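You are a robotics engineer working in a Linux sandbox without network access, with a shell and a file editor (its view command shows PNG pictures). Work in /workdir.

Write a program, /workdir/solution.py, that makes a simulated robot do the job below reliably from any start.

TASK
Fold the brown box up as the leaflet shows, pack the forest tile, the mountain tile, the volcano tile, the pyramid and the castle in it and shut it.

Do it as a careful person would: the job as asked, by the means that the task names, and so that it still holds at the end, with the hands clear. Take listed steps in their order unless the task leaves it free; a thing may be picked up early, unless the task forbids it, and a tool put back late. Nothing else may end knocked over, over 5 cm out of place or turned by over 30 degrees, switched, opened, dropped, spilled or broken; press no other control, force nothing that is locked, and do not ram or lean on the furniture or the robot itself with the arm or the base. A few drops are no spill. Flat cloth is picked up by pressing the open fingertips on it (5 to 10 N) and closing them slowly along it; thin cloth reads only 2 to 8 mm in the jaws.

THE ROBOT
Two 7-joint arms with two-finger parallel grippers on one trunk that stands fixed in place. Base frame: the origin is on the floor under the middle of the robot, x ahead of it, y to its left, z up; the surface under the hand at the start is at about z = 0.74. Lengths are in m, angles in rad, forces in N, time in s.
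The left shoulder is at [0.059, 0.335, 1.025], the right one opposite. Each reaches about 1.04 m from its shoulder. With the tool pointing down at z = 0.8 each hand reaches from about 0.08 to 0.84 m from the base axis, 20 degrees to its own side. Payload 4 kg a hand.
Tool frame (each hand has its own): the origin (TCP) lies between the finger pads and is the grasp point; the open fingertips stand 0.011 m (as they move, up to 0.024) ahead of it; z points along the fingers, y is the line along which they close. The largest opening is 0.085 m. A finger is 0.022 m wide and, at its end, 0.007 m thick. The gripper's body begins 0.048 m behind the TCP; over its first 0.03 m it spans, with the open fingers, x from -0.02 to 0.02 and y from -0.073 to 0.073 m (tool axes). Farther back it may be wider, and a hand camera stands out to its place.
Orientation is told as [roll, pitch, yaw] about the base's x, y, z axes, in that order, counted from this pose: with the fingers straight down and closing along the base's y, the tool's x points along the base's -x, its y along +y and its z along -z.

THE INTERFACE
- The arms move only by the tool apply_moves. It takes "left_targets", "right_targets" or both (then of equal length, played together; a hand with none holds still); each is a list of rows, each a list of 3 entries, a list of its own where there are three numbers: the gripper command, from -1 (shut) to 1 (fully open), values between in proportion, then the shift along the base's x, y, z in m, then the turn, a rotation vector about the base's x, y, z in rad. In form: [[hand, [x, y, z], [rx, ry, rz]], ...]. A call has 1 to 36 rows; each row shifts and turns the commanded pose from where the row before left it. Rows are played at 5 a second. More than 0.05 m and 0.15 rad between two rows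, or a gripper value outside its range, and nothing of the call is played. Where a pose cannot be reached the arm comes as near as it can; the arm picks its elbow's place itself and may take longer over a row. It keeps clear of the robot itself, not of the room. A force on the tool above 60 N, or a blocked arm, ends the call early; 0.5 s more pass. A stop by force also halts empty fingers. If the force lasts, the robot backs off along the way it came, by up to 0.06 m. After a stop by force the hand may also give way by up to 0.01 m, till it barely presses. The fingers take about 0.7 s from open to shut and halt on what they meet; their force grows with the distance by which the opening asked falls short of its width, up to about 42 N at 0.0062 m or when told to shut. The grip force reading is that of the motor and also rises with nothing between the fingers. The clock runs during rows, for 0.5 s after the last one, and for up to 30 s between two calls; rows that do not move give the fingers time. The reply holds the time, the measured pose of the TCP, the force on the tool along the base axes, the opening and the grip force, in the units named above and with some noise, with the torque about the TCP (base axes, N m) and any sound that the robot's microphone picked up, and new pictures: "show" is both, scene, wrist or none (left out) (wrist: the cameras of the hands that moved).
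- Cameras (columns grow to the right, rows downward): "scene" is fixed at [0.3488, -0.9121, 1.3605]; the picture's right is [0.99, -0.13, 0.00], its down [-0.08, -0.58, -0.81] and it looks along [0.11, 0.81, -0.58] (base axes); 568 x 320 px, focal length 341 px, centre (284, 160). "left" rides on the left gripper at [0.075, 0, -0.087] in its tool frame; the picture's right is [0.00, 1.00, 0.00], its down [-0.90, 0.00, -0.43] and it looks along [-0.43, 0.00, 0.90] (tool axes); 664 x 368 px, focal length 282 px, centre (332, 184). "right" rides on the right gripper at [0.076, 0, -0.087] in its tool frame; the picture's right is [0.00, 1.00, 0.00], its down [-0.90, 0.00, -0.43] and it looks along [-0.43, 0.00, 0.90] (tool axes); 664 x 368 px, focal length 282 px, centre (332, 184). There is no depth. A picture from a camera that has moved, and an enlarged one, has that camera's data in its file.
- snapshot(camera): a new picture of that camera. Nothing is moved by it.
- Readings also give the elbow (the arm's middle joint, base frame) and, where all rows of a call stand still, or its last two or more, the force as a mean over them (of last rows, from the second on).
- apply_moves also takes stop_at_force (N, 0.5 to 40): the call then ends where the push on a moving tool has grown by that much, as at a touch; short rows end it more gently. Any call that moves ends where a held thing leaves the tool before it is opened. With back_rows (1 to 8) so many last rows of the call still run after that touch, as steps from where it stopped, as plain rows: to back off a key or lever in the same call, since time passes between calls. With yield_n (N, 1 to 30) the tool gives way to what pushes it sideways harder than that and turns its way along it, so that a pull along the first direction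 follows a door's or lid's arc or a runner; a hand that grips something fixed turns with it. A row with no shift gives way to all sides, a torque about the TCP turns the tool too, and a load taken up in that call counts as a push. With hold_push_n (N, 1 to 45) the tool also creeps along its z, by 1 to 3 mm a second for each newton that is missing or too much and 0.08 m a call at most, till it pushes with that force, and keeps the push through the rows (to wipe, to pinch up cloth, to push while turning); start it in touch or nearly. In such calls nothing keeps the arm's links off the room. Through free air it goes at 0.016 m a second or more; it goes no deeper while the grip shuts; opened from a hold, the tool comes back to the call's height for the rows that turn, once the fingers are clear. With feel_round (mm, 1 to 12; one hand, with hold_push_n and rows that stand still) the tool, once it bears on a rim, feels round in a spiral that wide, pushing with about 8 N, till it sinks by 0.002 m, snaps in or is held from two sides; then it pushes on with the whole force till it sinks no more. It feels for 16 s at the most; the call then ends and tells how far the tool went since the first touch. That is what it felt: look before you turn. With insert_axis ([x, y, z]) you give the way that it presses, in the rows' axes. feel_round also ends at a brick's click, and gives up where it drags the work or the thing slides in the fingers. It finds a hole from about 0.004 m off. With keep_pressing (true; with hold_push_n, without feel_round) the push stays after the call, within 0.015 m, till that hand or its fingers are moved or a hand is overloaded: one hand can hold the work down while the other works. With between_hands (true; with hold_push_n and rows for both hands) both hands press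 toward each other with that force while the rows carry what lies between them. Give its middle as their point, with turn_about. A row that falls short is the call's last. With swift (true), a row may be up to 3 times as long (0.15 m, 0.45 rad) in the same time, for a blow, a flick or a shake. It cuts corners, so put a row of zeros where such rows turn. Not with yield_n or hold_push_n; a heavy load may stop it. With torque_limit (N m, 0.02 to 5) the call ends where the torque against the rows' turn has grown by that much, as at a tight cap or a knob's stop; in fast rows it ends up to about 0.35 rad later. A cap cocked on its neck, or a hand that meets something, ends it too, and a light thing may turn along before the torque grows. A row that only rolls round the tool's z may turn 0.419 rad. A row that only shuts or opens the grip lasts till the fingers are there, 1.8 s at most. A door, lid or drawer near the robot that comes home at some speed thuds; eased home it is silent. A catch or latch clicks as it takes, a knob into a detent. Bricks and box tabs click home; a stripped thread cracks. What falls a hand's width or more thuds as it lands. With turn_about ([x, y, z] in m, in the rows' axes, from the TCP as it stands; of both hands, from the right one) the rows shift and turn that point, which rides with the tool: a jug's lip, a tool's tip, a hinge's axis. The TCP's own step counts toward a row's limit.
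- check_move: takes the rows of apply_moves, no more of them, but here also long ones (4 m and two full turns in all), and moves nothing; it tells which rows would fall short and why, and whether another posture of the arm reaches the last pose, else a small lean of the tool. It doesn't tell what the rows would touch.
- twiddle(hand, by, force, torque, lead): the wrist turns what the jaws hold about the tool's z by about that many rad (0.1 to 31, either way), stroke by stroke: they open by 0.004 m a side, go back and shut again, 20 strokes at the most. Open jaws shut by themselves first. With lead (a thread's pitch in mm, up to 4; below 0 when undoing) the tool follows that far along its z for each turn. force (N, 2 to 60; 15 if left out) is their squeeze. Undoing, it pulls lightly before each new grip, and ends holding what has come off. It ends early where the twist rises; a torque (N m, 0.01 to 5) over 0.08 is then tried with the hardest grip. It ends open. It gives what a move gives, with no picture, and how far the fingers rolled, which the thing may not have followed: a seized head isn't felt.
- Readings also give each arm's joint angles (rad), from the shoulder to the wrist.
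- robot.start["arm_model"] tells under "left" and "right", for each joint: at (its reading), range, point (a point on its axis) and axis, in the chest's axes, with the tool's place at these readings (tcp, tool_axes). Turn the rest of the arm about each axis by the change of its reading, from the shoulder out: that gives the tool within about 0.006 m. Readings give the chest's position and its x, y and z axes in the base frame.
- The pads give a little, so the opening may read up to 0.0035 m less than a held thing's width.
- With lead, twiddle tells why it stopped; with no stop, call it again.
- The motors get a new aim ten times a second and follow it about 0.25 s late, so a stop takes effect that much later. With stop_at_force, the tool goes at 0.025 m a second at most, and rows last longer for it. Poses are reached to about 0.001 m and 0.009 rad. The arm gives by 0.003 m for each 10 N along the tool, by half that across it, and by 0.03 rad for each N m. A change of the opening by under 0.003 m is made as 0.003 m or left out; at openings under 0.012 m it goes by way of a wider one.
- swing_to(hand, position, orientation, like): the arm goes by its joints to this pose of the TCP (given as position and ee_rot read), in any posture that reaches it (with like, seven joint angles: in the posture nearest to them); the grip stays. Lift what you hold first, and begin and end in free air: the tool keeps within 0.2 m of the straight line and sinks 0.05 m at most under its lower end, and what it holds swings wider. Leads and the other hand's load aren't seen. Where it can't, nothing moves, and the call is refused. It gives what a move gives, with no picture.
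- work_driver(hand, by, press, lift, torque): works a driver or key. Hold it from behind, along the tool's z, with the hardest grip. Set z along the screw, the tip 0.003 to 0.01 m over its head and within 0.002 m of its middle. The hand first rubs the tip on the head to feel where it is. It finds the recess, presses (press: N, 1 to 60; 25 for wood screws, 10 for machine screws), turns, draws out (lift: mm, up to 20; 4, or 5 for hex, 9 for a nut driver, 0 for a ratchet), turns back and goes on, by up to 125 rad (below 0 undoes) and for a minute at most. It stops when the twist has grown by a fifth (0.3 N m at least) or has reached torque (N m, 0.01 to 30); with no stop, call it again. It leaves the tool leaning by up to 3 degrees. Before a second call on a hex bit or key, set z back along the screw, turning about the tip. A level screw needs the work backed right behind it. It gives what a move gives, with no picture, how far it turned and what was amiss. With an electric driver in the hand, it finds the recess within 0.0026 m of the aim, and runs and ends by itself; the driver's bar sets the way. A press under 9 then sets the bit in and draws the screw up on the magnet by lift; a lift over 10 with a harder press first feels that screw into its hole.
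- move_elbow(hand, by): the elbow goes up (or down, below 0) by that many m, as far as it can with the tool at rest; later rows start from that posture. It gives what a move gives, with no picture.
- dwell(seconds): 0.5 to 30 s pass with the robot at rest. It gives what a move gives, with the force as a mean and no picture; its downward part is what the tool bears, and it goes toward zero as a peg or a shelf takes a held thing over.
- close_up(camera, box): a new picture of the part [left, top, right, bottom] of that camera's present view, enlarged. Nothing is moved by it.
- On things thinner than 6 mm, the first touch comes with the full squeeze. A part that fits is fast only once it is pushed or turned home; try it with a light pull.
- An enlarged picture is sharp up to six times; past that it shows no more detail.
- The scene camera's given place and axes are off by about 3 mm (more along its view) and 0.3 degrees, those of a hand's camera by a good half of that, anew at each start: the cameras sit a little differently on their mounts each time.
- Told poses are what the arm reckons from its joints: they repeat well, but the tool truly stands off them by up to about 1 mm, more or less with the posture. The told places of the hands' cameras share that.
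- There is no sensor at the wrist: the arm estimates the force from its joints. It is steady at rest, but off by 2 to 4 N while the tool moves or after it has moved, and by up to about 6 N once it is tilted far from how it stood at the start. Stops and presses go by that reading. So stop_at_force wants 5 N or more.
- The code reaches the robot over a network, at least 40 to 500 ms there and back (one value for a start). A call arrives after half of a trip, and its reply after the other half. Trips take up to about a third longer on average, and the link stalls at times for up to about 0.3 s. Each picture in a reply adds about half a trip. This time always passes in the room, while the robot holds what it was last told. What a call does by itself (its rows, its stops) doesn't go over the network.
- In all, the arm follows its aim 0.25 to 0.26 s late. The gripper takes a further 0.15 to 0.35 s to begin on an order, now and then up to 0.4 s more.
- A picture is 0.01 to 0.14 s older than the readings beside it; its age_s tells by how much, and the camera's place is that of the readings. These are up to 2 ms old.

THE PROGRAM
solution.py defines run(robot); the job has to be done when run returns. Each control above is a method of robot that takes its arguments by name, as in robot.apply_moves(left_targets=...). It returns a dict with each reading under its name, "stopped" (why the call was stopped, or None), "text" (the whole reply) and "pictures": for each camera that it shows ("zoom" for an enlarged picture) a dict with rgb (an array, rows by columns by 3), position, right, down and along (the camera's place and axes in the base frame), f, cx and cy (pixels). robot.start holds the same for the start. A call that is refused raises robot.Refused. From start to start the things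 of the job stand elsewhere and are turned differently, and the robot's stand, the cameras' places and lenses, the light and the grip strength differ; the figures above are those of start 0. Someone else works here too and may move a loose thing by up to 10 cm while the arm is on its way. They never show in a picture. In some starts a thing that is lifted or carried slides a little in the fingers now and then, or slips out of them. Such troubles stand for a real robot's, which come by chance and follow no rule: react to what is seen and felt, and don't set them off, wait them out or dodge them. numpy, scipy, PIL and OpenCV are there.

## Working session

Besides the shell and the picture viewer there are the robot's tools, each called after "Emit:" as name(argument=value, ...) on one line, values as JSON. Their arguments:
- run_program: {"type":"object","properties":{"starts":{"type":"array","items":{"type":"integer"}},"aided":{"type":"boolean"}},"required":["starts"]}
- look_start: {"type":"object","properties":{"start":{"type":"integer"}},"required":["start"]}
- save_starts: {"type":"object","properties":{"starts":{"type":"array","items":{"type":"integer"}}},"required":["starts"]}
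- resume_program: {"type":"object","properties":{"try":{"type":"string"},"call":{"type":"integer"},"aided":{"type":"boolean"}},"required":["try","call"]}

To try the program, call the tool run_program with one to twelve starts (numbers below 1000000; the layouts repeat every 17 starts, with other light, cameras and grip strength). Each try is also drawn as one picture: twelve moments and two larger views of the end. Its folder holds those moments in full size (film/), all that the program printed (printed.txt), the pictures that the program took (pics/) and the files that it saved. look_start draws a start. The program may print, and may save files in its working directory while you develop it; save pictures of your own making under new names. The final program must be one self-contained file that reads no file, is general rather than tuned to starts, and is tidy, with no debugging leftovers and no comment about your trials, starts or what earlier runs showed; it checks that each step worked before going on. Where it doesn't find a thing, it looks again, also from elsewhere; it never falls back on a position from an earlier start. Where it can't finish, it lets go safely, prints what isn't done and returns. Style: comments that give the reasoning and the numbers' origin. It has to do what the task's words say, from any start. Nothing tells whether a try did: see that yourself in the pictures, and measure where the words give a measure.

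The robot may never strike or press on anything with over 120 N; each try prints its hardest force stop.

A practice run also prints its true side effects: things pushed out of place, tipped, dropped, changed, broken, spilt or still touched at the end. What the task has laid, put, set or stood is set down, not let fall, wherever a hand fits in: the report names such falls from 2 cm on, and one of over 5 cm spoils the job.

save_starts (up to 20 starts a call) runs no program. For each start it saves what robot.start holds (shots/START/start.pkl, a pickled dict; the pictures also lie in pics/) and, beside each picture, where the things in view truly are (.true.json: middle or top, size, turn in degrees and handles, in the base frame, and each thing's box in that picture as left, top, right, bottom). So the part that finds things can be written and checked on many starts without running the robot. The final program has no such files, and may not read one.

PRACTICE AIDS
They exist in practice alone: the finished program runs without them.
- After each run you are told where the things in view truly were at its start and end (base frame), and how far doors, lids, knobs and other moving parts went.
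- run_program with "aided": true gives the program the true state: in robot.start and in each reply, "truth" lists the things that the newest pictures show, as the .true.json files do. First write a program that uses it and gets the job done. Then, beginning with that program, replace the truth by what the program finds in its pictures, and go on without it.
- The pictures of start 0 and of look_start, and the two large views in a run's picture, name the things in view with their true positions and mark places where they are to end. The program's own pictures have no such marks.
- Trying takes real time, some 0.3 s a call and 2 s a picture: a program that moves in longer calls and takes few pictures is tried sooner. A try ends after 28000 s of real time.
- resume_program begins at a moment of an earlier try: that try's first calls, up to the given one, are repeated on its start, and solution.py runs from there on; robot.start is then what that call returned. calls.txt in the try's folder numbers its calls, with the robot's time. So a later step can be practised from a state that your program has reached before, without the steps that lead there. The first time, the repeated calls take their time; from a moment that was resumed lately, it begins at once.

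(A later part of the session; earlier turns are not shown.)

View /workdir/pics/ends.png

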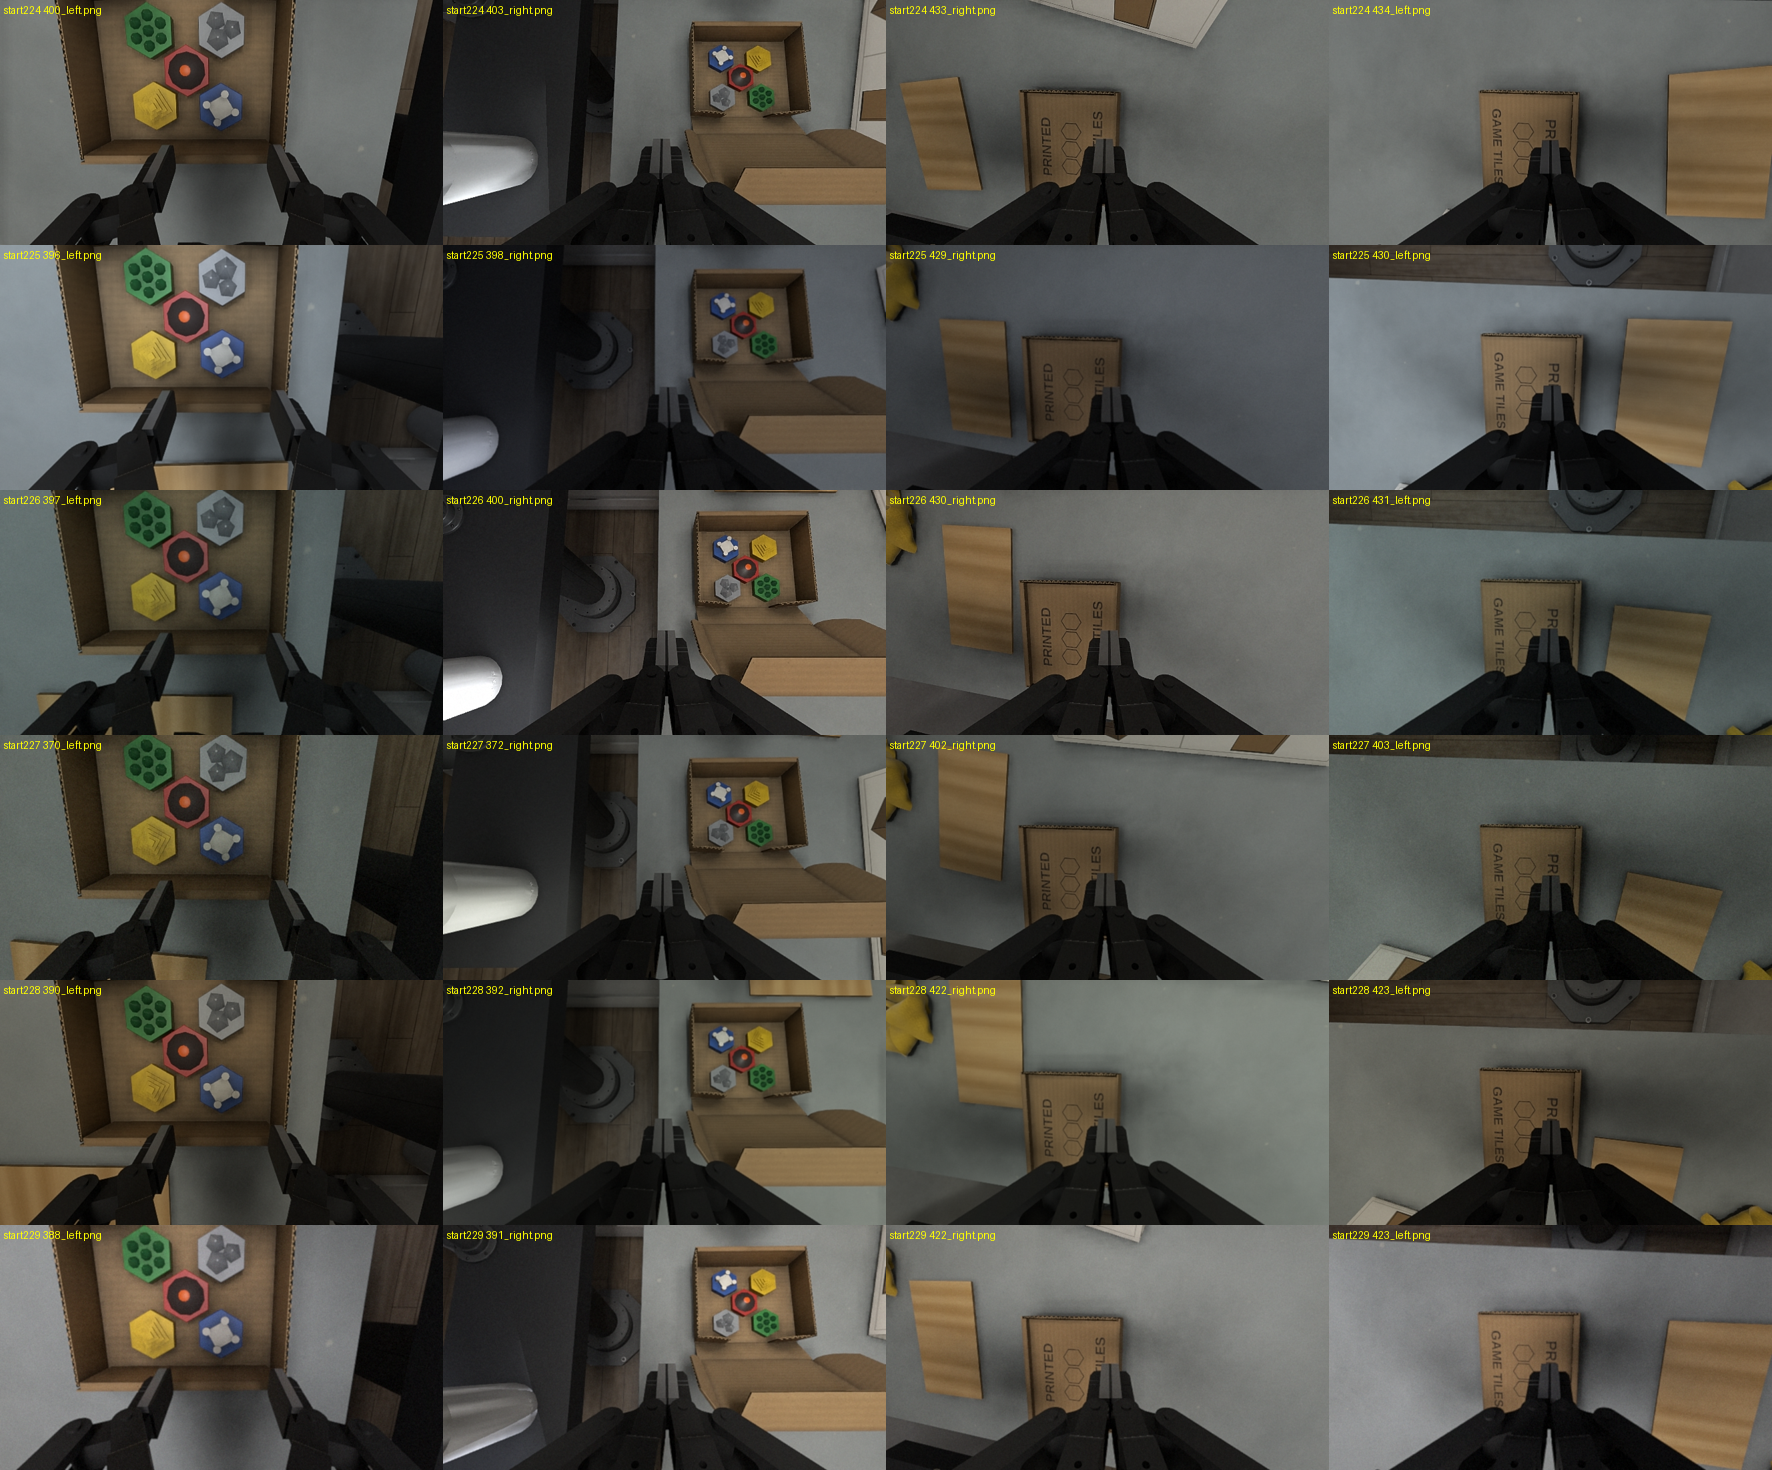

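Emit:
run_program(starts=[230,231,232,233,234])

```text
start 230: the program ran to its end; ended at 803 s after 380 calls; force stops 0; side effects: none; picture: runs/098_start230/film.png
truly, at the start (base frame, m): brown box middle [0.584, -0.223, 0.741], turned -161.0 degrees; forest tile middle [0.416, 0.054, 0.756], turned -171.0 degrees; brown box inside top [0.585, -0.224, 0.743], turned -161.0 degrees; mountain tile middle [0.5, 0.066, 0.756], turned -171.0 degrees; volcano tile middle [0.585, 0.079, 0.756], turned -171.0 degrees; pyramid middle [0.444, 0.139, 0.756], turned -171.0 degrees; castle middle [0.533, 0.152, 0.756], turned -171.0 degrees; brown box front wall middle [0.55, -0.122, 0.741], turned to -0.0 degrees (shut 90.0, open 0.0); brown box wall top middle [0.541, -0.096, 0.741], turned to -0.0 degrees (shut 90.0, open 0.0); brown box right front ear middle [0.435, -0.16, 0.741], turned to -0.0 degrees (shut 90.0, open 0.0); brown box inner wall middle [0.533, -0.07, 0.741], turned to 0.0 degrees (shut 90.0, open 0.0); brown box right side middle [0.47, -0.261, 0.741], turned to 0.0 degrees (shut 90.0, open 0.0); tile board middle [0.495, 0.106, 0.743], turned -81.0 degrees; brown box left front ear middle [0.665, -0.082, 0.741], turned to -0.0 degrees (shut 90.0, open 0.0); brown box left side middle [0.699, -0.184, 0.741], turned to 0.0 degrees (shut 90.0, open 0.0); brown box back wall middle [0.618, -0.323, 0.741], turned to -0.0 degrees (shut 90.0, open 0.0)
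truly, at the end (base frame, m): brown box middle [0.53, -0.127, 0.741], turned -177.0 degrees; brown box inside top [0.53, -0.129, 0.743], turned -177.0 degrees; brown box wall top middle [0.526, -0.049, 0.791], turned to 88.2 degrees (shut 90.0, open 0.0); brown box lid middle [0.53, -0.132, 0.787], turned to 92.1 degrees (shut 90.0, open 0.0); brown box inner wall middle [0.526, -0.053, 0.767], turned to 91.0 degrees (shut 90.0, open 0.0); brown box front wall middle [0.526, -0.045, 0.766], turned to 89.4 degrees (shut 90.0, open 0.0); brown box back wall middle [0.535, -0.208, 0.766], turned to 90.5 degrees (shut 90.0, open 0.0); brown box lid flap middle [0.527, -0.059, 0.764], turned to 96.0 degrees (shut 90.0, open 0.0); brown box right lid wing middle [0.438, -0.134, 0.768], turned to 87.8 degrees (shut 90.0, open 0.0); brown box right side middle [0.434, -0.132, 0.766], turned to 89.5 degrees (shut 90.0, open 0.0); brown box left lid wing middle [0.623, -0.125, 0.768], turned to 87.8 degrees (shut 90.0, open 0.0); brown box left side middle [0.627, -0.122, 0.766], turned to 89.5 degrees (shut 90.0, open 0.0); brown box left front ear middle [0.593, -0.045, 0.766], turned to 89.6 degrees (shut 90.0, open 0.0); tile board middle [0.494, 0.106, 0.743], turned -81.0 degrees; box leaflet middle [0.913, -0.108, 0.873], turned -90.0 degrees
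truly, parts that move: brown box front wall turns from 90 (shut) to 0 (open) degrees: -0 at the start, -0.2 to 90.6 on the way, 89.4 at the end; brown box wall top turns from 90 (shut) to 0 (open) degrees: -0 at the start, -0.2 to 89.7 on the way, 88.2 at the end; brown box right front ear turns from 90 (shut) to 0 (open) degrees: -0 at the start, -27.9 to 148.1 on the way, 89.6 at the end; brown box inner wall turns from 90 (shut) to 0 (open) degrees: 0 at the start, 0 to 131.7 on the way, 91 at the end; brown box right side turns from 90 (shut) to 0 (open) degrees: 0 at the start, 0 to 146.6 on the way, 89.5 at the end; brown box left front ear turns from 90 (shut) to 0 (open) degrees: -0 at the start, -27.9 to 147.9 on the way, 89.6 at the end; brown box left side turns from 90 (shut) to 0 (open) degrees: 0 at the start, 0 to 146.4 on the way, 89.5 at the end; brown box back wall turns from 90 (shut) to 0 (open) degrees: -0 at the start, -1.1 to 90.5 on the way, 90.5 at the end
The box is folded, the five tiles are in it and the lid is shut.

start 231: the program ran to its end; ended at 842 s after 373 calls; force stops 0; side effects: none; picture: runs/098_start231/film.png
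truly, at the start (base frame, m): brown box middle [0.502, -0.045, 0.741], turned 179.0 degrees; forest tile middle [0.377, 0.359, 0.756], turned 113.0 degrees; brown box inside top [0.502, -0.047, 0.743], turned 179.0 degrees; mountain tile middle [0.41, 0.281, 0.756], turned 113.0 degrees; volcano tile middle [0.443, 0.203, 0.756], turned 113.0 degrees; pyramid middle [0.466, 0.354, 0.756], turned 113.0 degrees; castle middle [0.501, 0.271, 0.756], turned 113.0 degrees; brown box right front ear middle [0.383, 0.064, 0.741], turned to -0.0 degrees (shut 90.0, open 0.0); brown box right side middle [0.381, -0.043, 0.741], turned to 0.0 degrees (shut 90.0, open 0.0); brown box front wall middle [0.504, 0.061, 0.741], turned to -0.0 degrees (shut 90.0, open 0.0); brown box wall top middle [0.504, 0.089, 0.741], turned to -0.0 degrees (shut 90.0, open 0.0); brown box right back ear middle [0.38, -0.149, 0.741], turned to 0.0 degrees (shut 90.0, open 0.0); brown box inner wall middle [0.505, 0.116, 0.741], turned to -0.0 degrees (shut 90.0, open 0.0); flannel middle [0.676, 0.451, 0.756], its own corners [[0.792, 0.5, 0.741], [0.728, 0.417, 0.741], [0.597, 0.382, 0.741], [0.602, 0.531, 0.741]], 33% lying open; brown box back wall middle [0.501, -0.152, 0.741], turned to -0.0 degrees (shut 90.0, open 0.0); tile board middle [0.447, 0.297, 0.743], turned -157.0 degrees
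truly, at the end (base frame, m): brown box middle [0.509, -0.041, 0.741], turned -175.0 degrees; brown box inside top [0.509, -0.042, 0.743], turned -175.0 degrees; brown box wall top middle [0.502, 0.038, 0.79], turned to 90.8 degrees (shut 90.0, open 0.0); brown box lid middle [0.509, -0.045, 0.787], turned to 92.0 degrees (shut 90.0, open 0.0); brown box inner wall middle [0.503, 0.034, 0.766], turned to 88.3 degrees (shut 90.0, open 0.0); brown box front wall middle [0.502, 0.041, 0.766], turned to 89.4 degrees (shut 90.0, open 0.0); brown box back wall middle [0.516, -0.122, 0.766], turned to 90.5 degrees (shut 90.0, open 0.0); brown box lid flap middle [0.503, 0.028, 0.764], turned to 94.1 degrees (shut 90.0, open 0.0); brown box right lid wing middle [0.417, -0.051, 0.768], turned to 87.8 degrees (shut 90.0, open 0.0); brown box right side middle [0.413, -0.049, 0.766], turned to 89.5 degrees (shut 90.0, open 0.0); brown box left lid wing middle [0.602, -0.035, 0.768], turned to 87.8 degrees (shut 90.0, open 0.0); brown box left side middle [0.605, -0.032, 0.766], turned to 89.5 degrees (shut 90.0, open 0.0); brown box left front ear middle [0.569, 0.043, 0.766], turned to 89.6 degrees (shut 90.0, open 0.0); brown box right back ear middle [0.447, -0.125, 0.766], turned to 90.0 degrees (shut 90.0, open 0.0); box leaflet middle [0.842, -0.156, 0.873], turned -88.0 degrees; tile board middle [0.451, 0.298, 0.743], turned -156.0 degrees
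truly, parts that move: brown box right front ear turns from 90 (shut) to 0 (open) degrees: -0 at the start, -34.4 to 148 on the way, 89.6 at the end; brown box right side turns from 90 (shut) to 0 (open) degrees: 0 at the start, 0 to 148.1 on the way, 89.5 at the end; brown box front wall turns from 90 (shut) to 0 (open) degrees: -0 at the start, -0.2 to 90.6 on the way, 89.4 at the end; brown box wall top turns from 90 (shut) to 0 (open) degrees: -0 at the start, -0.3 to 92 on the way, 90.8 at the end; brown box right back ear turns from 90 (shut) to 0 (open) degrees: 0 at the start, -34.3 to 148 on the way, 90 at the end; brown box inner wall turns from 90 (shut) to 0 (open) degrees: -0 at the start, -0 to 129.1 on the way, 88.3 at the end; brown box back wall turns from 90 (shut) to 0 (open) degrees: -0 at the start, -0.8 to 90.5 on the way, 90.5 at the end; brown box lid turns from 90 (shut) to 0 (open) degrees: 0 at the start, -0.3 to 92 on the way, 92 at the end
The box is folded, the five tiles are in it and the lid is shut.

start 232: the program ran to its end; ended at 881 s after 383 calls; force stops 0; side effects: none; picture: runs/098_start232/film.png
truly, at the start (base frame, m): brown box middle [0.515, -0.268, 0.741], turned -144.0 degrees; forest tile middle [0.482, 0.046, 0.756], turned -171.0 degrees; brown box inside top [0.516, -0.269, 0.743], turned -144.0 degrees; mountain tile middle [0.566, 0.059, 0.756], turned -171.0 degrees; volcano tile middle [0.65, 0.072, 0.756], turned -171.0 degrees; pyramid middle [0.509, 0.131, 0.756], turned -171.0 degrees; castle middle [0.598, 0.145, 0.756], turned -171.0 degrees; tile board middle [0.56, 0.099, 0.743], turned -81.0 degrees; brown box front wall middle [0.453, -0.182, 0.741], turned to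 -0.0 degrees (shut 90.0, open 0.0); brown box wall top middle [0.436, -0.159, 0.741], turned to -0.0 degrees (shut 90.0, open 0.0); flannel middle [0.676, 0.301, 0.756], its own corners [[0.792, 0.35, 0.741], [0.728, 0.267, 0.741], [0.598, 0.232, 0.741], [0.602, 0.381, 0.741]], 33% lying open; brown box inner wall middle [0.42, -0.137, 0.741], turned to 0.0 degrees (shut 90.0, open 0.0); brown box left side middle [0.613, -0.197, 0.741], turned to 0.0 degrees (shut 90.0, open 0.0); brown box left front ear middle [0.55, -0.11, 0.741], turned to -0.0 degrees (shut 90.0, open 0.0); brown box right side middle [0.417, -0.339, 0.741], turned to 0.0 degrees (shut 90.0, open 0.0); brown box right front ear middle [0.354, -0.252, 0.741], turned to -0.0 degrees (shut 90.0, open 0.0)
truly, at the end (base frame, m): brown box middle [0.501, -0.141, 0.741], turned -176.0 degrees; brown box inside top [0.502, -0.143, 0.743], turned -176.0 degrees; brown box wall top middle [0.496, -0.063, 0.791], turned to 88.9 degrees (shut 90.0, open 0.0); brown box lid middle [0.502, -0.146, 0.787], turned to 92.1 degrees (shut 90.0, open 0.0); brown box inner wall middle [0.497, -0.067, 0.767], turned to 90.2 degrees (shut 90.0, open 0.0); brown box front wall middle [0.496, -0.06, 0.766], turned to 89.4 degrees (shut 90.0, open 0.0); brown box back wall middle [0.507, -0.223, 0.766], turned to 90.5 degrees (shut 90.0, open 0.0); brown box lid flap middle [0.497, -0.073, 0.764], turned to 97.3 degrees (shut 90.0, open 0.0); brown box right lid wing middle [0.409, -0.15, 0.768], turned to 87.8 degrees (shut 90.0, open 0.0); brown box right side middle [0.405, -0.148, 0.766], turned to 89.5 degrees (shut 90.0, open 0.0); brown box left lid wing middle [0.594, -0.138, 0.768], turned to 87.8 degrees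 (shut 90.0, open 0.0); brown box left side middle [0.598, -0.135, 0.766], turned to 89.5 degrees (shut 90.0, open 0.0); brown box left front ear middle [0.564, -0.059, 0.766], turned to 89.6 degrees (shut 90.0, open 0.0); brown box right back ear middle [0.437, -0.224, 0.766], turned to 90.0 degrees (shut 90.0, open 0.0); tile board middle [0.559, 0.099, 0.743], turned -81.0 degrees; box leaflet middle [0.869, -0.16, 0.873], turned -87.0 degrees
truly, parts that move: brown box front wall turns from 90 (shut) to 0 (open) degrees: -0 at the start, -0.2 to 90.6 on the way, 89.4 at the end; brown box wall top turns from 90 (shut) to 0 (open) degrees: -0 at the start, -0.1 to 90.5 on the way, 88.9 at the end; brown box inner wall turns from 90 (shut) to 0 (open) degrees: 0 at the start, 0 to 126.9 on the way, 90.2 at the end; brown box left side turns from 90 (shut) to 0 (open) degrees: 0 at the start, 0 to 146.6 on the way, 89.5 at the end; brown box left front ear turns from 90 (shut) to 0 (open) degrees: -0 at the start, -27.9 to 147.9 on the way, 89.6 at the end; brown box right side turns from 90 (shut) to 0 (open) degrees: 0 at the start, 0 to 146.6 on the way, 89.5 at the end; brown box right front ear turns from 90 (shut) to 0 (open) degrees: -0 at the start, -27.9 to 148.7 on the way, 89.6 at the end; brown box back wall turns from 90 (shut) to 0 (open) degrees: -0 at the start, -0.5 to 90.5 on the way, 90.5 at the end
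The box is folded, the five tiles are in it and the lid is shut.

start 233: the program ran to its end; ended at 876 s after 391 calls; force stops 0; side effects: none; picture: runs/098_start233/film.png
truly, at the start (base frame, m): brown box middle [0.441, -0.235, 0.741], turned 155.0 degrees; forest tile middle [0.306, 0.114, 0.756], turned 171.0 degrees; brown box inside top [0.441, -0.236, 0.743], turned 155.0 degrees; mountain tile middle [0.39, 0.101, 0.756], turned 171.0 degrees; volcano tile middle [0.473, 0.087, 0.756], turned 171.0 degrees; pyramid middle [0.358, 0.187, 0.756], turned 171.0 degrees; castle middle [0.447, 0.173, 0.756], turned 171.0 degrees; brown box front wall middle [0.487, -0.139, 0.741], turned to -0.0 degrees (shut 90.0, open 0.0); brown box wall top middle [0.499, -0.113, 0.741], turned to -0.0 degrees (shut 90.0, open 0.0); brown box left front ear middle [0.597, -0.189, 0.741], turned to -0.0 degrees (shut 90.0, open 0.0); brown box inner wall middle [0.51, -0.089, 0.741], turned to -0.0 degrees (shut 90.0, open 0.0); brown box left side middle [0.551, -0.287, 0.741], turned to 0.0 degrees (shut 90.0, open 0.0); brown box right front ear middle [0.378, -0.086, 0.741], turned to -0.0 degrees (shut 90.0, open 0.0); flannel middle [0.626, 0.351, 0.756], its own corners [[0.742, 0.4, 0.741], [0.678, 0.317, 0.741], [0.547, 0.282, 0.741], [0.552, 0.431, 0.741]], 33% lying open; tile board middle [0.396, 0.14, 0.743], turned -99.0 degrees; brown box right side middle [0.332, -0.183, 0.741], turned to 0.0 degrees (shut 90.0, open 0.0)
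truly, at the end (base frame, m): brown box middle [0.487, -0.162, 0.741], turned -175.0 degrees; brown box inside top [0.488, -0.164, 0.743], turned -175.0 degrees; brown box wall top middle [0.481, -0.084, 0.791], turned to 89.3 degrees (shut 90.0, open 0.0); brown box lid middle [0.488, -0.167, 0.787], turned to 92.1 degrees (shut 90.0, open 0.0); brown box inner wall middle [0.481, -0.088, 0.767], turned to 89.9 degrees (shut 90.0, open 0.0); brown box front wall middle [0.48, -0.081, 0.766], turned to 89.4 degrees (shut 90.0, open 0.0); brown box back wall middle [0.494, -0.244, 0.766], turned to 90.5 degrees (shut 90.0, open 0.0); brown box lid flap middle [0.482, -0.094, 0.764], turned to 96.1 degrees (shut 90.0, open 0.0); brown box right lid wing middle [0.395, -0.173, 0.768], turned to 87.8 degrees (shut 90.0, open 0.0); brown box right side middle [0.391, -0.171, 0.766], turned to 89.5 degrees (shut 90.0, open 0.0); brown box left lid wing middle [0.58, -0.157, 0.768], turned to 87.8 degrees (shut 90.0, open 0.0); brown box left side middle [0.584, -0.154, 0.766], turned to 89.5 degrees (shut 90.0, open 0.0); brown box left front ear middle [0.548, -0.079, 0.766], turned to 89.6 degrees (shut 90.0, open 0.0); box leaflet middle [0.781, -0.076, 0.873], turned -77.0 degrees; tile board middle [0.395, 0.14, 0.743], turned -99.0 degrees
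truly, parts that move: brown box front wall turns from 90 (shut) to 0 (open) degrees: -0 at the start, -0.2 to 90.6 on the way, 89.4 at the end; brown box wall top turns from 90 (shut) to 0 (open) degrees: -0 at the start, -0.2 to 90.8 on the way, 89.3 at the end; brown box left front ear turns from 90 (shut) to 0 (open) degrees: -0 at the start, -27.9 to 147.8 on the way, 89.6 at the end; brown box inner wall turns from 90 (shut) to 0 (open) degrees: -0 at the start, -0 to 129.2 on the way, 89.9 at the end; brown box left side turns from 90 (shut) to 0 (open) degrees: 0 at the start, 0 to 146.6 on the way, 89.5 at the end; brown box right front ear turns from 90 (shut) to 0 (open) degrees: -0 at the start, -30 to 147.6 on the way, 89.6 at the end; brown box right side turns from 90 (shut) to 0 (open) degrees: 0 at the start, 0 to 147.2 on the way, 89.5 at the end; brown box back wall turns from 90 (shut) to 0 (open) degrees: -0 at the start, -0.7 to 90.5 on the way, 90.5 at the end
The box is folded, the five tiles are in it and the lid is shut.

start 234: the program ran to its end; ended at 797 s after 374 calls; force stops 0; side effects: none; picture: runs/098_start234/film.png
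truly, at the start (base frame, m): brown box middle [0.548, -0.238, 0.741], turned 178.0 degrees; forest tile middle [0.51, 0.067, 0.756], turned 163.0 degrees; brown box inside top [0.548, -0.24, 0.743], turned 178.0 degrees; mountain tile middle [0.591, 0.042, 0.756], turned 163.0 degrees; volcano tile middle [0.672, 0.016, 0.756], turned 163.0 degrees; pyramid middle [0.571, 0.131, 0.756], turned 163.0 degrees; castle middle [0.657, 0.105, 0.756], turned 163.0 degrees; brown box right side middle [0.427, -0.234, 0.741], turned to 0.0 degrees (shut 90.0, open 0.0); brown box back wall middle [0.545, -0.344, 0.741], turned to -0.0 degrees (shut 90.0, open 0.0); brown box right back ear middle [0.424, -0.34, 0.741], turned to 0.0 degrees (shut 90.0, open 0.0); brown box front wall middle [0.552, -0.132, 0.741], turned to -0.0 degrees (shut 90.0, open 0.0); brown box right front ear middle [0.431, -0.127, 0.741], turned to -0.0 degrees (shut 90.0, open 0.0); brown box wall top middle [0.553, -0.104, 0.741], turned to -0.0 degrees (shut 90.0, open 0.0); tile board middle [0.603, 0.08, 0.743], turned -107.0 degrees; brown box inner wall middle [0.553, -0.077, 0.741], turned to -0.0 degrees (shut 90.0, open 0.0); brown box left side middle [0.669, -0.242, 0.741], turned to 0.0 degrees (shut 90.0, open 0.0)
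truly, at the end (base frame, m): brown box middle [0.558, -0.125, 0.741], turned -175.0 degrees; brown box inside top [0.558, -0.126, 0.743], turned -175.0 degrees; brown box wall top middle [0.551, -0.046, 0.79], turned to 92.3 degrees (shut 90.0, open 0.0); brown box lid middle [0.558, -0.129, 0.787], turned to 92.2 degrees (shut 90.0, open 0.0); brown box inner wall middle [0.552, -0.05, 0.766], turned to 86.9 degrees (shut 90.0, open 0.0); brown box front wall middle [0.551, -0.043, 0.766], turned to 89.4 degrees (shut 90.0, open 0.0); brown box back wall middle [0.564, -0.206, 0.766], turned to 90.5 degrees (shut 90.0, open 0.0); brown box lid flap middle [0.552, -0.057, 0.764], turned to 98.2 degrees (shut 90.0, open 0.0); brown box right lid wing middle [0.465, -0.135, 0.768], turned to 87.8 degrees (shut 90.0, open 0.0); brown box right side middle [0.461, -0.133, 0.766], turned to 89.6 degrees (shut 90.0, open 0.0); brown box left lid wing middle [0.65, -0.12, 0.768], turned to 87.8 degrees (shut 90.0, open 0.0); brown box left side middle [0.654, -0.117, 0.766], turned to 89.5 degrees (shut 90.0, open 0.0); brown box left front ear middle [0.619, -0.041, 0.766], turned to 89.6 degrees (shut 90.0, open 0.0); tile board middle [0.603, 0.079, 0.743], turned -107.0 degrees; box leaflet middle [0.922, -0.179, 0.873], turned -99.0 degrees
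truly, parts that move: brown box right side turns from 90 (shut) to 0 (open) degrees: 0 at the start, 0 to 151.1 on the way, 89.6 at the end; brown box back wall turns from 90 (shut) to 0 (open) degrees: -0 at the start, -0.8 to 90.5 on the way, 90.5 at the end; brown box right back ear turns from 90 (shut) to 0 (open) degrees: 0 at the start, -46.3 to 147.9 on the way, 90 at the end; brown box front wall turns from 90 (shut) to 0 (open) degrees: -0 at the start, -0.2 to 90.6 on the way, 89.4 at the end; brown box right front ear turns from 90 (shut) to 0 (open) degrees: -0 at the start, -46.3 to 148 on the way, 89.6 at the end; brown box wall top turns from 90 (shut) to 0 (open) degrees: -0 at the start, -0.1 to 94.4 on the way, 92.3 at the end; brown box inner wall turns from 90 (shut) to 0 (open) degrees: -0 at the start, -0 to 132.4 on the way, 86.9 at the end; brown box left side turns from 90 (shut) to 0 (open) degrees: 0 at the start, 0 to 146.6 on the way, 89.5 at the end
The box is folded, the five tiles are in it and the lid is shut.
```

```bash
cd /workdir && sed -n 1,560p solution.py
```

```text
"""Fold the tile box from its flat blank, pack the five tiles and shut the lid.

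Lengths are in mm, angles in degrees and forces in N; only Rig and View deal in the robot's units.
The box frame has its origin on the table under the middle of the box's floor: u runs across the
box (+u is the side far from the robot), v toward the front wall, z up.

Creased card springs back to 0.5 to 0.6 of the angle it was bent to. So panels that have to stand
by themselves (sides, ears, flap) are bent far past square, while the lid's wings are bent only to
square: their spring against the side walls is all that keeps the lid shut.
"""
import itertools
import re

import cv2
import numpy as np
from scipy.spatial.transform import Rotation
from scipy.stats import siegelslopes

DEG = np.pi / 180
TABLE = 740.0
UP = np.array([0.0, 0.0, 1.0])
HANDS = ("left", "right")
FINGERS_DOWN = np.diag([-1.0, 1.0, -1.0])
SHOULDER = {"left": np.array([59.0, 335, 1025]), "right": np.array([59.0, -335, 1025])}
WRIST = 310.0               # from the TCP back to the wrist's centre (arm_model)
WRIST_RANGE = (255, 720)    # from the shoulder, with the elbow folded and almost straight


class Trouble(Exception):
    """A step that could not be done; the text says which."""


def sin(a):
    return np.sin(a * DEG)


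def cos(a):
    return np.cos(a * DEG)


def turn(vector):
    """Rotation matrix of a rotation vector in degrees."""
    return Rotation.from_rotvec(np.asarray(vector, float) * DEG).as_matrix()


def about_z(a):
    return np.array([[cos(a), -sin(a), 0], [sin(a), cos(a), 0], [0, 0, 1]])


def wrap(a, period=360):
    return (a + period / 2) % period - period / 2


def finger_length(opening):
    """How far the fingertips stand ahead of the TCP: 24 mm shut, 11 mm open, on an arc between."""
    return np.interp(opening, [0, 20, 40, 60, 85], [24, 23.7, 22, 18.7, 11])


class Pose:
    """A hand's TCP, its yaw, the way its wrist leans (x, y) and its opening.

    Yaw is kept wound rather than wrapped, so that the last joint never has to pass its stop: the
    left hand works between 0 and 330, the right one between 0 and -330.
    """

    def __init__(self, p, yaw, lean=(0, 0), opening=0):
        self.p = np.array(p, float)
        self.yaw = yaw
        self.lean = np.array(lean, float)
        self.opening = opening
        self.R = turn([-self.lean[1], self.lean[0], 0]) @ about_z(yaw) @ FINGERS_DOWN

    @property
    def tip(self):
        return self.p + self.R[:, 2] * finger_length(self.opening)

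    @property
    def wrist(self):
        return self.p - self.R[:, 2] * WRIST

    def toward(self, other, t):
        return Pose(self.p + (other.p - self.p) * t, self.yaw + (other.yaw - self.yaw) * t,
                    self.lean + (other.lean - self.lean) * t, other.opening)

    def same(self, other):
        return (np.linalg.norm(self.p - other.p) < 3 and np.linalg.norm(self.R - other.R) < 0.02
                and self.opening == other.opening)

    def moved(self, shift):
        return Pose(self.p + shift, self.yaw, self.lean, self.opening)

    def opened(self, opening):
        return Pose(self.p, self.yaw, self.lean, opening)

    def at_height(self, z):
        """The same pose with the fingertips z above the table."""
        return self.moved(UP * (TABLE + z - self.tip[2]))


def reach_margin(hand, wrist):
    """How far a wrist place (or an array of them) lies inside the arm's range."""
    d = np.linalg.norm(wrist - SHOULDER[hand], axis=-1)
    return np.minimum(d - WRIST_RANGE[0], WRIST_RANGE[1] - d)


class Frame:
    """A place and a heading on the table."""

    def __init__(self, x, y, yaw):
        self.x, self.y, self.yaw = x, y, yaw

    @property
    def R(self):
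        return about_z(self.yaw)

    def world(self, p):
        return np.asarray(p, float) @ self.R.T + [self.x, self.y, TABLE]

    def local(self, p):
        return (np.asarray(p, float) - [self.x, self.y, TABLE]) @ self.R

    def pose(self, p, yaw, lean=(0, 0), opening=0, spot=(0, 0)):
        """The pose that puts a spot of the fingertips at p.

        The spot is told from the middle between the tips, along u and v as they lie on the hand
        before it leans. A finger's end is 22 mm wide and 7 mm thick.
        """
        q = Pose([0, 0, 0], yaw + self.yaw, self.R[:2, :2] @ lean, opening)
        in_tool = (about_z(yaw) @ FINGERS_DOWN).T @ [*spot, 0] + UP * finger_length(opening)
        return q.moved(self.world(p) - q.R @ in_tool)


class Rig:
    """The two arms. Rows are relative, so the commanded pose of each hand is tracked in `aim`."""

    def __init__(self, robot):
        self.robot = robot
        self.reply = robot.start
        self.model = robot.start["arm_model"]
        self.clicks = 0
        self.aim = {}
        for hand, sense in zip(HANDS, (1, -1)):
            q = self.pose(hand, sense * (180 - self.reply[hand + "_joint angles"][6] / DEG))
            self.aim[hand] = q.opened(min(q.opening, 85))

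    def pose(self, hand, near=None):
        """The measured pose, with its yaw wound like the commanded one."""
        near = self.aim[hand].yaw if near is None else near
        R = Rotation.from_euler("xyz", self.reply[hand + "_ee_rot"]).as_matrix()
        flat = max(np.hypot(R[0, 2], R[1, 2]), 1e-9)
        lean = R[:2, 2] / flat * np.arctan2(flat, R[2, 2]) / DEG
        upright = turn([lean[1], -lean[0], 0]) @ R
        yaw = near + wrap(np.arctan2(upright[1, 0], upright[0, 0]) / DEG - near)
        return Pose(np.array(self.reply[hand + "_position"]) * 1000, yaw, lean, self.width(hand))

    def width(self, hand):
        return self.reply[hand + "_gripper_width"] * 1000

    def force(self, hand):
        return np.array(self.reply[hand + "_ft_force"])

    def adopt(self, hand):
        """Take the measured pose as the commanded one, as the robot does when it ends a call."""
        self.aim[hand] = self.pose(hand).opened(self.aim[hand].opening)

    def dwell(self, seconds):
        self.reply = self.robot.dwell(seconds=seconds)

    def _rows(self, hand, way, step):
        poses, last = [], self.aim[hand]
        for q in [way] if isinstance(way, Pose) else way:
            angle = np.hypot(q.yaw - last.yaw, np.linalg.norm(q.lean - last.lean))
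            # 7.5 degrees a row stays under the limit of 0.15 rad when turn and lean add up.
            n = max(1, int(np.ceil(max(np.linalg.norm(q.p - last.p) / step, angle / 7.5) - 1e-6)))
            poses += [last.toward(q, (k + 1) / n) for k in range(n)]
            last = q
        return poses

    def move(self, ways, step=40, rest=1, carrying=False, **limits):
        """Lead each hand of `ways` through its pose or list of poses, `step` mm a row at most.

        Returns why the robot ended the move early, or None.
        """
        plan = {hand: self._rows(hand, way, step) for hand, way in ways.items()}
        count = max(len(poses) for poses in plan.values()) + rest
        for poses in plan.values():
            poses += poses[-1:] * (count - len(poses))
        for first in range(0, count, 36):
            targets = {}
            for hand, poses in plan.items():
                chain = [self.aim[hand]] + poses[first:first + 36]
                targets[hand + "_targets"] = [
                    [float(np.clip(b.opening / 42.5 - 1, -1, 1)), ((b.p - a.p) / 1000).tolist(),
                     Rotation.from_matrix(b.R @ a.R.T).as_rotvec().tolist()]
                    for a, b in zip(chain, chain[1:])]
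                self.aim[hand] = chain[-1]
            self.reply = self.robot.apply_moves(**targets, **limits, show="none")
            self.clicks += self.reply["text"].count("click")
            stopped = self.reply["stopped"] or ""
            if stopped or (limits and "out of reach" in self.reply["text"]):
                row = re.search(r"row (\d+)", stopped)
                at = min(first + (int(row.group(1)) if row else 36), count) - 1
                for hand, poses in plan.items():
                    self.aim[hand] = poses[at]
                    self.adopt(hand)
                for hand in set(HANDS) - set(plan):
                    self._press_on(hand)
                if carrying or "left the tool" not in stopped:
                    return stopped or "out of reach"
                # Card that slides off the fingers, as it is meant to, reads as a lost load.
                return self.move({hand: poses[at:] for hand, poses in plan.items()}, step, 0, **limits)
        return None

    def _press_on(self, hand):
        """A stop takes the push out of both arms: give it back to one that was holding the card."""
        wanted = self.aim[hand]
        bent = np.linalg.norm(self.pose(hand).p - wanted.p)
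        if bent > 5 and np.linalg.norm(self.force(hand)) < 0.4 * bent:
            self.adopt(hand)
            self.move({hand: wanted}, step=6)

    def travel(self, ways, step=40, rest=0):
        """A move that ends in free air, where the hand has to arrive as told."""
        goals = {hand: way if isinstance(way, Pose) else way[-1] for hand, way in ways.items()}
        for _ in range(3):
            stopped = self.move(ways, step, rest)
            if stopped:
                raise Trouble("a hand ran into something: " + stopped)
            misses = {hand: np.linalg.norm(self.pose(hand).p - q.p) for hand, q in goals.items()}
            ways = {hand: goals[hand] for hand in goals if misses[hand] > 2.5}
            if not ways:
                return
            if max(np.linalg.norm(self.force(hand)) for hand in ways) > 14:
                raise Trouble("a hand is caught on something")
            for hand in ways:
                self.adopt(hand)
        if max(misses.values()) > 15:
            raise Trouble("a hand did not get where it was sent")

    def raise_elbow(self, hand):
        """As the hand leans toward its shoulder the elbow follows, and the wrist gets straight."""
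        if self.reply[hand + "_joint angles"][5] < 30 * DEG:
            self.reply = self.robot.move_elbow(hand=hand, by=0.15)

    def swing(self, hand, goal, like):
        """Go by the joints, into the posture nearest to `like`, if the other arm is not in the way."""
        try:
            self.reply = self.robot.swing_to(
                hand=hand, position=(goal.p / 1000).tolist(), like=like,
                orientation=Rotation.from_matrix(goal.R @ FINGERS_DOWN).as_euler("xyz").tolist())
        except self.robot.Refused:
            return
        self.aim[hand] = self.pose(hand, goal.yaw).opened(self.aim[hand].opening)

    def straighten(self, hand):
        """Stand a hand upright by its joints, if the wrist is all but straight.

        From there rows can take joint 6 through zero, after which the arm throws its elbow about.
        """
        joints, q = self.reply[hand + "_joint angles"], self.aim[hand]
        if joints[5] < 14 * DEG:
            goal = Pose((q.p + q.wrist) / 2, q.yaw, opening=q.opening).at_height(q.tip[2] - TABLE + 30)
            self.swing(hand, goal, [*joints[:4], 0, 0.7, float(np.clip(joints[4] + joints[6], -3, 3))])

    def unwind(self):
        """Bring both arms into the posture with the elbow up and joint 1 in the middle of its range.

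        The same elbow place can be had with joints 1 and 3 half a turn on and joint 2 below zero.
        Rows never lead out of that posture, and in it joint 1 meets its stop over the table.
        """
        for hand, sense in zip(HANDS, (1, -1)):
            if abs(self.reply[hand + "_joint angles"][0]) > 100 * DEG:
                goal = Pose([450, 300 * sense, TABLE + 370], 90 * sense)
                self.swing(hand, goal, [0, 0.3, 0, 1.4, 0, 1.4, 1.5])

    def over(self, hand, goal, height):
        """The way to `goal` that crosses with the fingertips at least `height` above the table."""
        def lifted(q):
            return q.at_height(max(height, q.tip[2] - TABLE))
        return [lifted(self.aim[hand]), lifted(goal), goal]

    def give(self, hand):
        """Compliance of the fingertips in mm per N.

        Measured by pressing on the table: 1200 N m/rad in the four big joints, 700 in the wrist,
        and the stated give of 0.15 mm/N across the tool and nearly twice that along it.
        """
        model, angles = self.model[hand], self.reply[hand + "_joint angles"]
        points = np.array(model["point"] + [model["tcp"]])
        axes = np.array(model["axis"])
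        for i in range(7):
            R = turn(axes[i] * (angles[i] - model["at"][i]) / DEG)
            points[i + 1:] = (points[i + 1:] - points[i]) @ R.T + points[i]
            axes[i + 1:] = axes[i + 1:] @ R.T
        along = self.aim[hand].R[:, 2]
        J = np.cross(axes, points[7] + along * 0.02 - points[:7]).T
        joints = 1000 * (J / ([1200] * 4 + [700] * 3)) @ J.T
        return joints + 0.15 * np.eye(3) + 0.13 * np.outer(along, along)

    @staticmethod
    def loaded(q, force, give):
        """The aim that leaves the tool at q while `force` acts on it; 2 mm is the joints' slack."""
        return q.moved(-give @ force - 2 * UP)

    def press(self, spots, force):
        """Come down from just above and bear on each hand's spot with `force`, straight down."""
        self.travel({hand: q.moved(10 * UP) for hand, q in spots.items()}, rest=1)
        free = {hand: self.force(hand) for hand in spots}
        give = {hand: self.give(hand) for hand in spots}
        # An arm that is bent by more than 33 mm counts as blocked, and is let off.
        most = {hand: 31 / np.linalg.norm(give[hand] @ UP) for hand in spots}
        load = {hand: min(force, 30, most[hand]) for hand in spots}
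        ways = {hand: [q] for hand, q in spots.items()}
        for _ in range(4):
            self.move({hand: way + [self.loaded(spots[hand], UP * load[hand], give[hand])]
                       for hand, way in ways.items()}, step=6)
            felt = {hand: (self.force(hand) - free[hand])[2] for hand in spots}
            more = {hand: min(force - felt[hand], most[hand] - load[hand]) for hand in spots}
            if max(map(abs, more.values())) < 3:
                break
            for hand in spots:
                ways[hand], load[hand] = [], load[hand] + more[hand]
        if min(felt.values()) < force / 2:
            raise Trouble("the card could not be held down")

    def bend(self, hand, q, limit=24):
        """Make up for the arm's give until the tool really stands at q, or pushes with `limit`."""
        for _ in range(2):
            miss = q.p - self.pose(hand).p
            if np.linalg.norm(miss) < 0.8 or np.linalg.norm(self.force(hand)) > limit:
                return
            self.move({hand: self.aim[hand].moved(miss)}, step=4)


# ---------------------------------------------------------------------------------------------
# The box as a model, and fitting it to the hand cameras' pictures

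CARD = 3.0
SIDE = {1: "far", -1: "near"}
END = {1: "front", -1: "back"}


def panel_table():
    """name: (parent, a point of the hinge, the way out from it, convex outlines when flat).

    Measured on enlarged pictures of the flat blank.
    """
    def strip(u0, v0, u1, v1):
        return [(u0, v0), (u1, v1), (-u1, v1), (-u0, v0)]

    def mirrored(k, *outline):
        return [(k * u, v) for u, v in outline]

    tabs = [mirrored(k, (37, 185), (70.5, 185), (70.5, 188.3), (37, 188.3)) for k in SIDE]
    panels = {
        "floor": (None, None, None, [strip(96.5, -81.5, 96.5, 82)]),
        "front wall": ("floor", (0, 82), (0, 1), [strip(98.2, 82, 98.2, 131.5)]),
        "wall top": ("front wall", (0, 131.5), (0, 1), [strip(94.3, 131.5, 94.3, 138)]),
        "inner wall": ("wall top", (0, 138), (0, 1), [strip(94, 138, 91, 185.3)] + tabs),
        "back wall": ("floor", (0, -81.5), (0, -1), [strip(96.5, -81.5, 96.5, -130)]),
        "lid": ("back wall", (0, -130), (0, -1), [strip(92.5, -130, 92.5, -283)]),
        "flap": ("lid", (0, -283), (0, -1), [strip(85, -283, 74, -324.5)])}
    for k, side in SIDE.items():
        panels[f"{side} side"] = ("floor", (k * 96.5, 0), (k, 0), [mirrored(
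            k, (96.5, -79), (145.5, -79), (145.5, 79), (96.5, 79))])
        panels[f"{side} front ear"] = (f"{side} side", (0, 78.5), (0, 1), [mirrored(
            k, (99.8, 78.5), (143.5, 78.5), (143.5, 118), (133.6, 138.4), (99.8, 138.4))])
        panels[f"{side} back ear"] = (f"{side} side", (0, -78.5), (0, -1), [mirrored(
            k, (99.2, -78.5), (143, -78.5), (143, -115), (132.8, -134.5), (99.2, -134.5))])
        panels[f"{side} wing"] = ("lid", (k * 92, 0), (k, 0), [mirrored(
            k, (92.5, -137.2), (99.2, -138.4), (106.4, -143.2), (114.7, -151.6), (122, -163),
            (131.8, -181.3), (131.8, -261.7), (92.5, -275.8))])
    return panels


PANELS = panel_table()
HINGES = list(PANELS)[1:]


class Box(Frame):
    """The box's place on the table and the angle of each hinge (0 is flat, 90 folded in)."""

    def __init__(self, x, y, yaw, angles=None):
        super().__init__(x, y, yaw)
        self.angles = {**dict.fromkeys(HINGES, 0.0), **(angles or {})}

    def placed(self, x, y, yaw):
        return Box(x, y, yaw, self.angles)

    def folded(self, angles):
        return Box(self.x, self.y, self.yaw, {**self.angles, **angles})

    def apart(self, other):
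        """How far the ends of the box lie from those of another placing of it."""
        ends = [[0, 100, 0], [0, -250, 0]]
        return np.linalg.norm(self.world(ends) - other.world(ends), axis=1).max()

    def slabs(self):
        """The corners of every convex piece of card, in the base frame."""
        placing, slabs = {}, []
        for name, (parent, hinge, out, outlines) in PANELS.items():
            R, t = self.R, self.world([0, 0, 0])
            if parent:
                R0, t0 = placing[parent]
                at = np.array([*hinge, CARD / 2])
                R = R0 @ turn([out[1] * self.angles[name], -out[0] * self.angles[name], 0])
                t = t0 + R0 @ at - R @ at
            placing[name] = R, t
            slabs += [np.array([(*p, z) for z in (0, CARD) for p in outline]) @ R.T + t
                      for outline in outlines]
        return slabs


def sample(image, pixels, outside=0.0):
    """Bilinear values of an image at an array of (column, row)."""
    at = np.asarray(pixels, np.float32).reshape(-1, pixels.shape[-2], 2)
    values = cv2.remap(image, at, None, cv2.INTER_LINEAR, borderValue=outside)
    return values.reshape(pixels.shape[:-1] + image.shape[2:])


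def filled(shape, point_sets):
    """Mask of the convex hulls of some sets of pixels."""
    mask = np.zeros(shape, np.uint8)
    for points in point_sets:
        corners = np.round(np.clip(points, -2e4, 2e4) * 8).astype(np.int32)
        cv2.fillConvexPoly(mask, cv2.convexHull(corners), 1, shift=3)
    return mask


def hand_balls(q, whole=False):
    """(x, y, z, radius) of balls that cover the fingers of a hand at q, or the whole hand."""
    end, half = finger_length(q.opening), q.opening / 2
    balls = [(x, k * y, z, r) for k in SIDE for y, z, r, xs in (
        (half + 3, end - 4, 8, (-6, 6)), (half + 3, end - 14, 9, (-6, 6)),
        (half + 5, end - 26, 12, (-5, 5)), (half + 13, end - 42, 19, (0,)),
        (half * 0.7 + 22, end - 62, 25, (0,))) for x in xs]
    if whole:
        balls += [(0, 0, z, 52) for z in range(-85, -330, -40)]
        balls += [(x, y, -100, 36) for x in (45, 76) for y in (-40, 0, 40)]
    balls = np.array(balls, float)
    return np.c_[q.p + balls[:, :3] @ q.R.T, balls[:, 3]]


def arm_balls(rig, hand, whole):
    """The same for a hand where it is now; the whole of it takes in the forearm."""
    q = rig.pose(hand)
    forearm = np.linspace(q.wrist, np.array(rig.reply[hand + "_elbow"]) * 1000, 8 * whole)
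    return np.vstack([hand_balls(q, whole), np.c_[forearm, np.full(len(forearm), 60)]])


class View:
    """One picture of a hand camera.

    `brown` is log(red / blue), which shadows leave alone. It is counted from the commonest grey,
    the table's, to take out the colour cast; the card then reads 0.47. `mount` is how far the
    camera truly sits off its told place, as a shift and a turn in its own axes.
    """

    def __init__(self, picture, hand, mount, balls):
        self.hand, self.mount = hand, mount
        self.rgb = picture["rgb"].astype(np.float32) + 4
        self.shape = self.rgb.shape[:2]
        self.place = np.array(picture["position"]) * 1000
        self.axes = np.array([picture[key] for key in ("right", "down", "along")])
        self.f, self.centre = picture["f"], np.array([picture["cx"], picture["cy"]]) - 0.5
        self.clear = self._not_behind(balls)
        brown, light = np.log(self.rgb[..., 0] / self.rgb[..., 2]), cv2.blur(self.rgb[..., 1], (3, 3))
        counts, greys = np.histogram(cv2.blur(brown, (3, 3))[light > 60], 25, (-0.28, 0.22))
        self.brown = brown - float(greys[np.argmax(counts)] + 0.01)
        # 1 on card, -1 on the table, 0 where the robot hides which it is. Whatever is dark looks
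        # grey, so it takes more light to tell the table than the card.
        least, most = -np.clip((light - 25) / 20, 0, 1), np.clip((light - 12) / 10, 0, 1)
        self.card = self.clear * np.clip((cv2.blur(self.brown, (3, 3)) - 0.26) / 0.15, least, most)

    def _not_behind(self, balls):
        rows, columns = np.mgrid[1.5:self.shape[0]:4, 1.5:self.shape[1]:4]
        rays = self.rays(np.dstack([columns, rows]))
        centres = balls[:, :3] - self.place
        along = np.maximum(rays @ centres.T, 0)
        clear = np.all(np.sum(centres ** 2, 1) - along ** 2 > balls[:, 3] ** 2, -1)
        return cv2.resize(clear.astype(np.float32), self.shape[::-1])

    def rays(self, pixels):
        d = np.concatenate([(pixels - self.centre) / self.f, np.ones_like(pixels[..., :1])], -1)
        return d / np.linalg.norm(d, axis=-1, keepdims=True) @ turn(self.mount[3:]).T @ self.axes

    def depth(self, points):
        return (points - self.place) @ self.axes[2]

    def project(self, points, mount=None):
        mount = self.mount if mount is None else mount
        c = ((points - self.place) @ self.axes.T - mount[:3]) @ turn(mount[3:])
        return c[..., :2] / np.maximum(c[..., 2:], 1) * self.f + self.centre

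    def covered(self, slabs):
        return filled(self.shape, [self.project(s) for s in slabs if self.depth(s).min() > 15])

    def outline(self, slabs):
        """Points where the card should stand out against the table, 5 pixels apart.

        Each is given as two corners, its share of the way between them, and its outward normal.
        """
        found, first = [], 0
        for slab in slabs:
            pixels = self.project(slab)
            if self.depth(slab).min() > 15:
                hull = cv2.convexHull(pixels.astype(np.float32), returnPoints=False)[:, 0]
                for a, b in zip(hull, np.roll(hull, -1)):
                    d = pixels[b] - pixels[a]
                    length = np.linalg.norm(d)
                    for t in np.arange(3, min(length, 3000) - 2.5, 5) / max(length, 1):
                        found.append((first + a, first + b, t, d[1] / length, -d[0] / length))
            first += len(slab)
        found = np.array(found).reshape(-1, 5)
        ends, share, normals = found[:, :2].astype(int), found[:, 2:3], found[:, 3:]
        if len(found):
            at = between(self.project(np.vstack(slabs)), ends, share)
            across = at[:, None] + normals[:, None] * np.array([-4, 1.5, 3, 5])[:, None]
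            covered = self.covered(slabs).astype(np.float32)
            keep = ((sample(self.clear, across).min(1) > 0.9)
                    & (sample(covered, across[:, 2:]).max(1) < 0.1))
            ends, share, normals = ends[keep], share[keep], normals[keep]
        return ends, share, normals

    def edges(self, at, normals, reach):
        """How far along each normal card turns into table; nan where it doesn't within reach."""
        steps = np.arange(-reach - 4, reach + 5)
        line = at[:, None] + normals[:, None] * steps[:, None]
        along = normals[:, None, ::-1] * [1, -1]
        brown = np.mean([sample(self.brown, line + along * k) for k in (-1.5, 0, 1.5)], 0)
        card = sample(self.card, line)

        def beside(values, offsets):
            return np.mean([values[:, 4 + k:len(steps) - 4 + k] for k in offsets], 0)

        inner, outer = beside(brown, (-3, -2)), beside(brown, (2, 3))
        real = (beside(card, (-3, -2)) > 0.3) & (beside(card, (2, 3, 4)) < -0.5)
        sharp = beside(brown, (-3, -2, -1)) - beside(brown, (1, 2, 3))
        best = np.argmax(np.where(real, sharp * (1 - 0.3 * abs(steps[4:-4]) / reach), -1), 1)
        pick = np.arange(len(at)), best
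        share = (beside(brown, (-1, 0, 1)) - outer)[pick] / np.maximum((inner - outer)[pick], 0.1)
        return np.where(real[pick], steps[4:-4][best] + 3 * (np.clip(share, 0, 1) - 0.5), np.nan)


def between(pixels, ends, share):
    return pixels[ends[:, 0]] * (1 - share) + pixels[ends[:, 1]] * share


def fit_box(views, box, loose, mounts=None):
    """Move the model until its outline lies on the card's edges in all views.

    `loose` tells by how many degrees a hinge may be off; the others are trusted to 1.5. Given
    `mounts`, those are fitted too. Returns the box and the share of its outline that was found,
    which is 0 where the views leave its place open.
    """
    prior = np.r_[box.x, box.y, box.yaw, [box.angles[h] for h in HINGES], np.zeros(12)]
    # The two arms' reckonings differ by up to 3 mm, so where both look, the left camera may shift
    # by the stated spread of its mount.
    shifting = 2 if mounts else len({view.hand for view in views}) - 1
    spread = np.r_[30, 30, 10, [loose.get(h, 1.5) for h in HINGES], [2, 2, 3, 0.2, 0.2, 0.2] * shifting]
```

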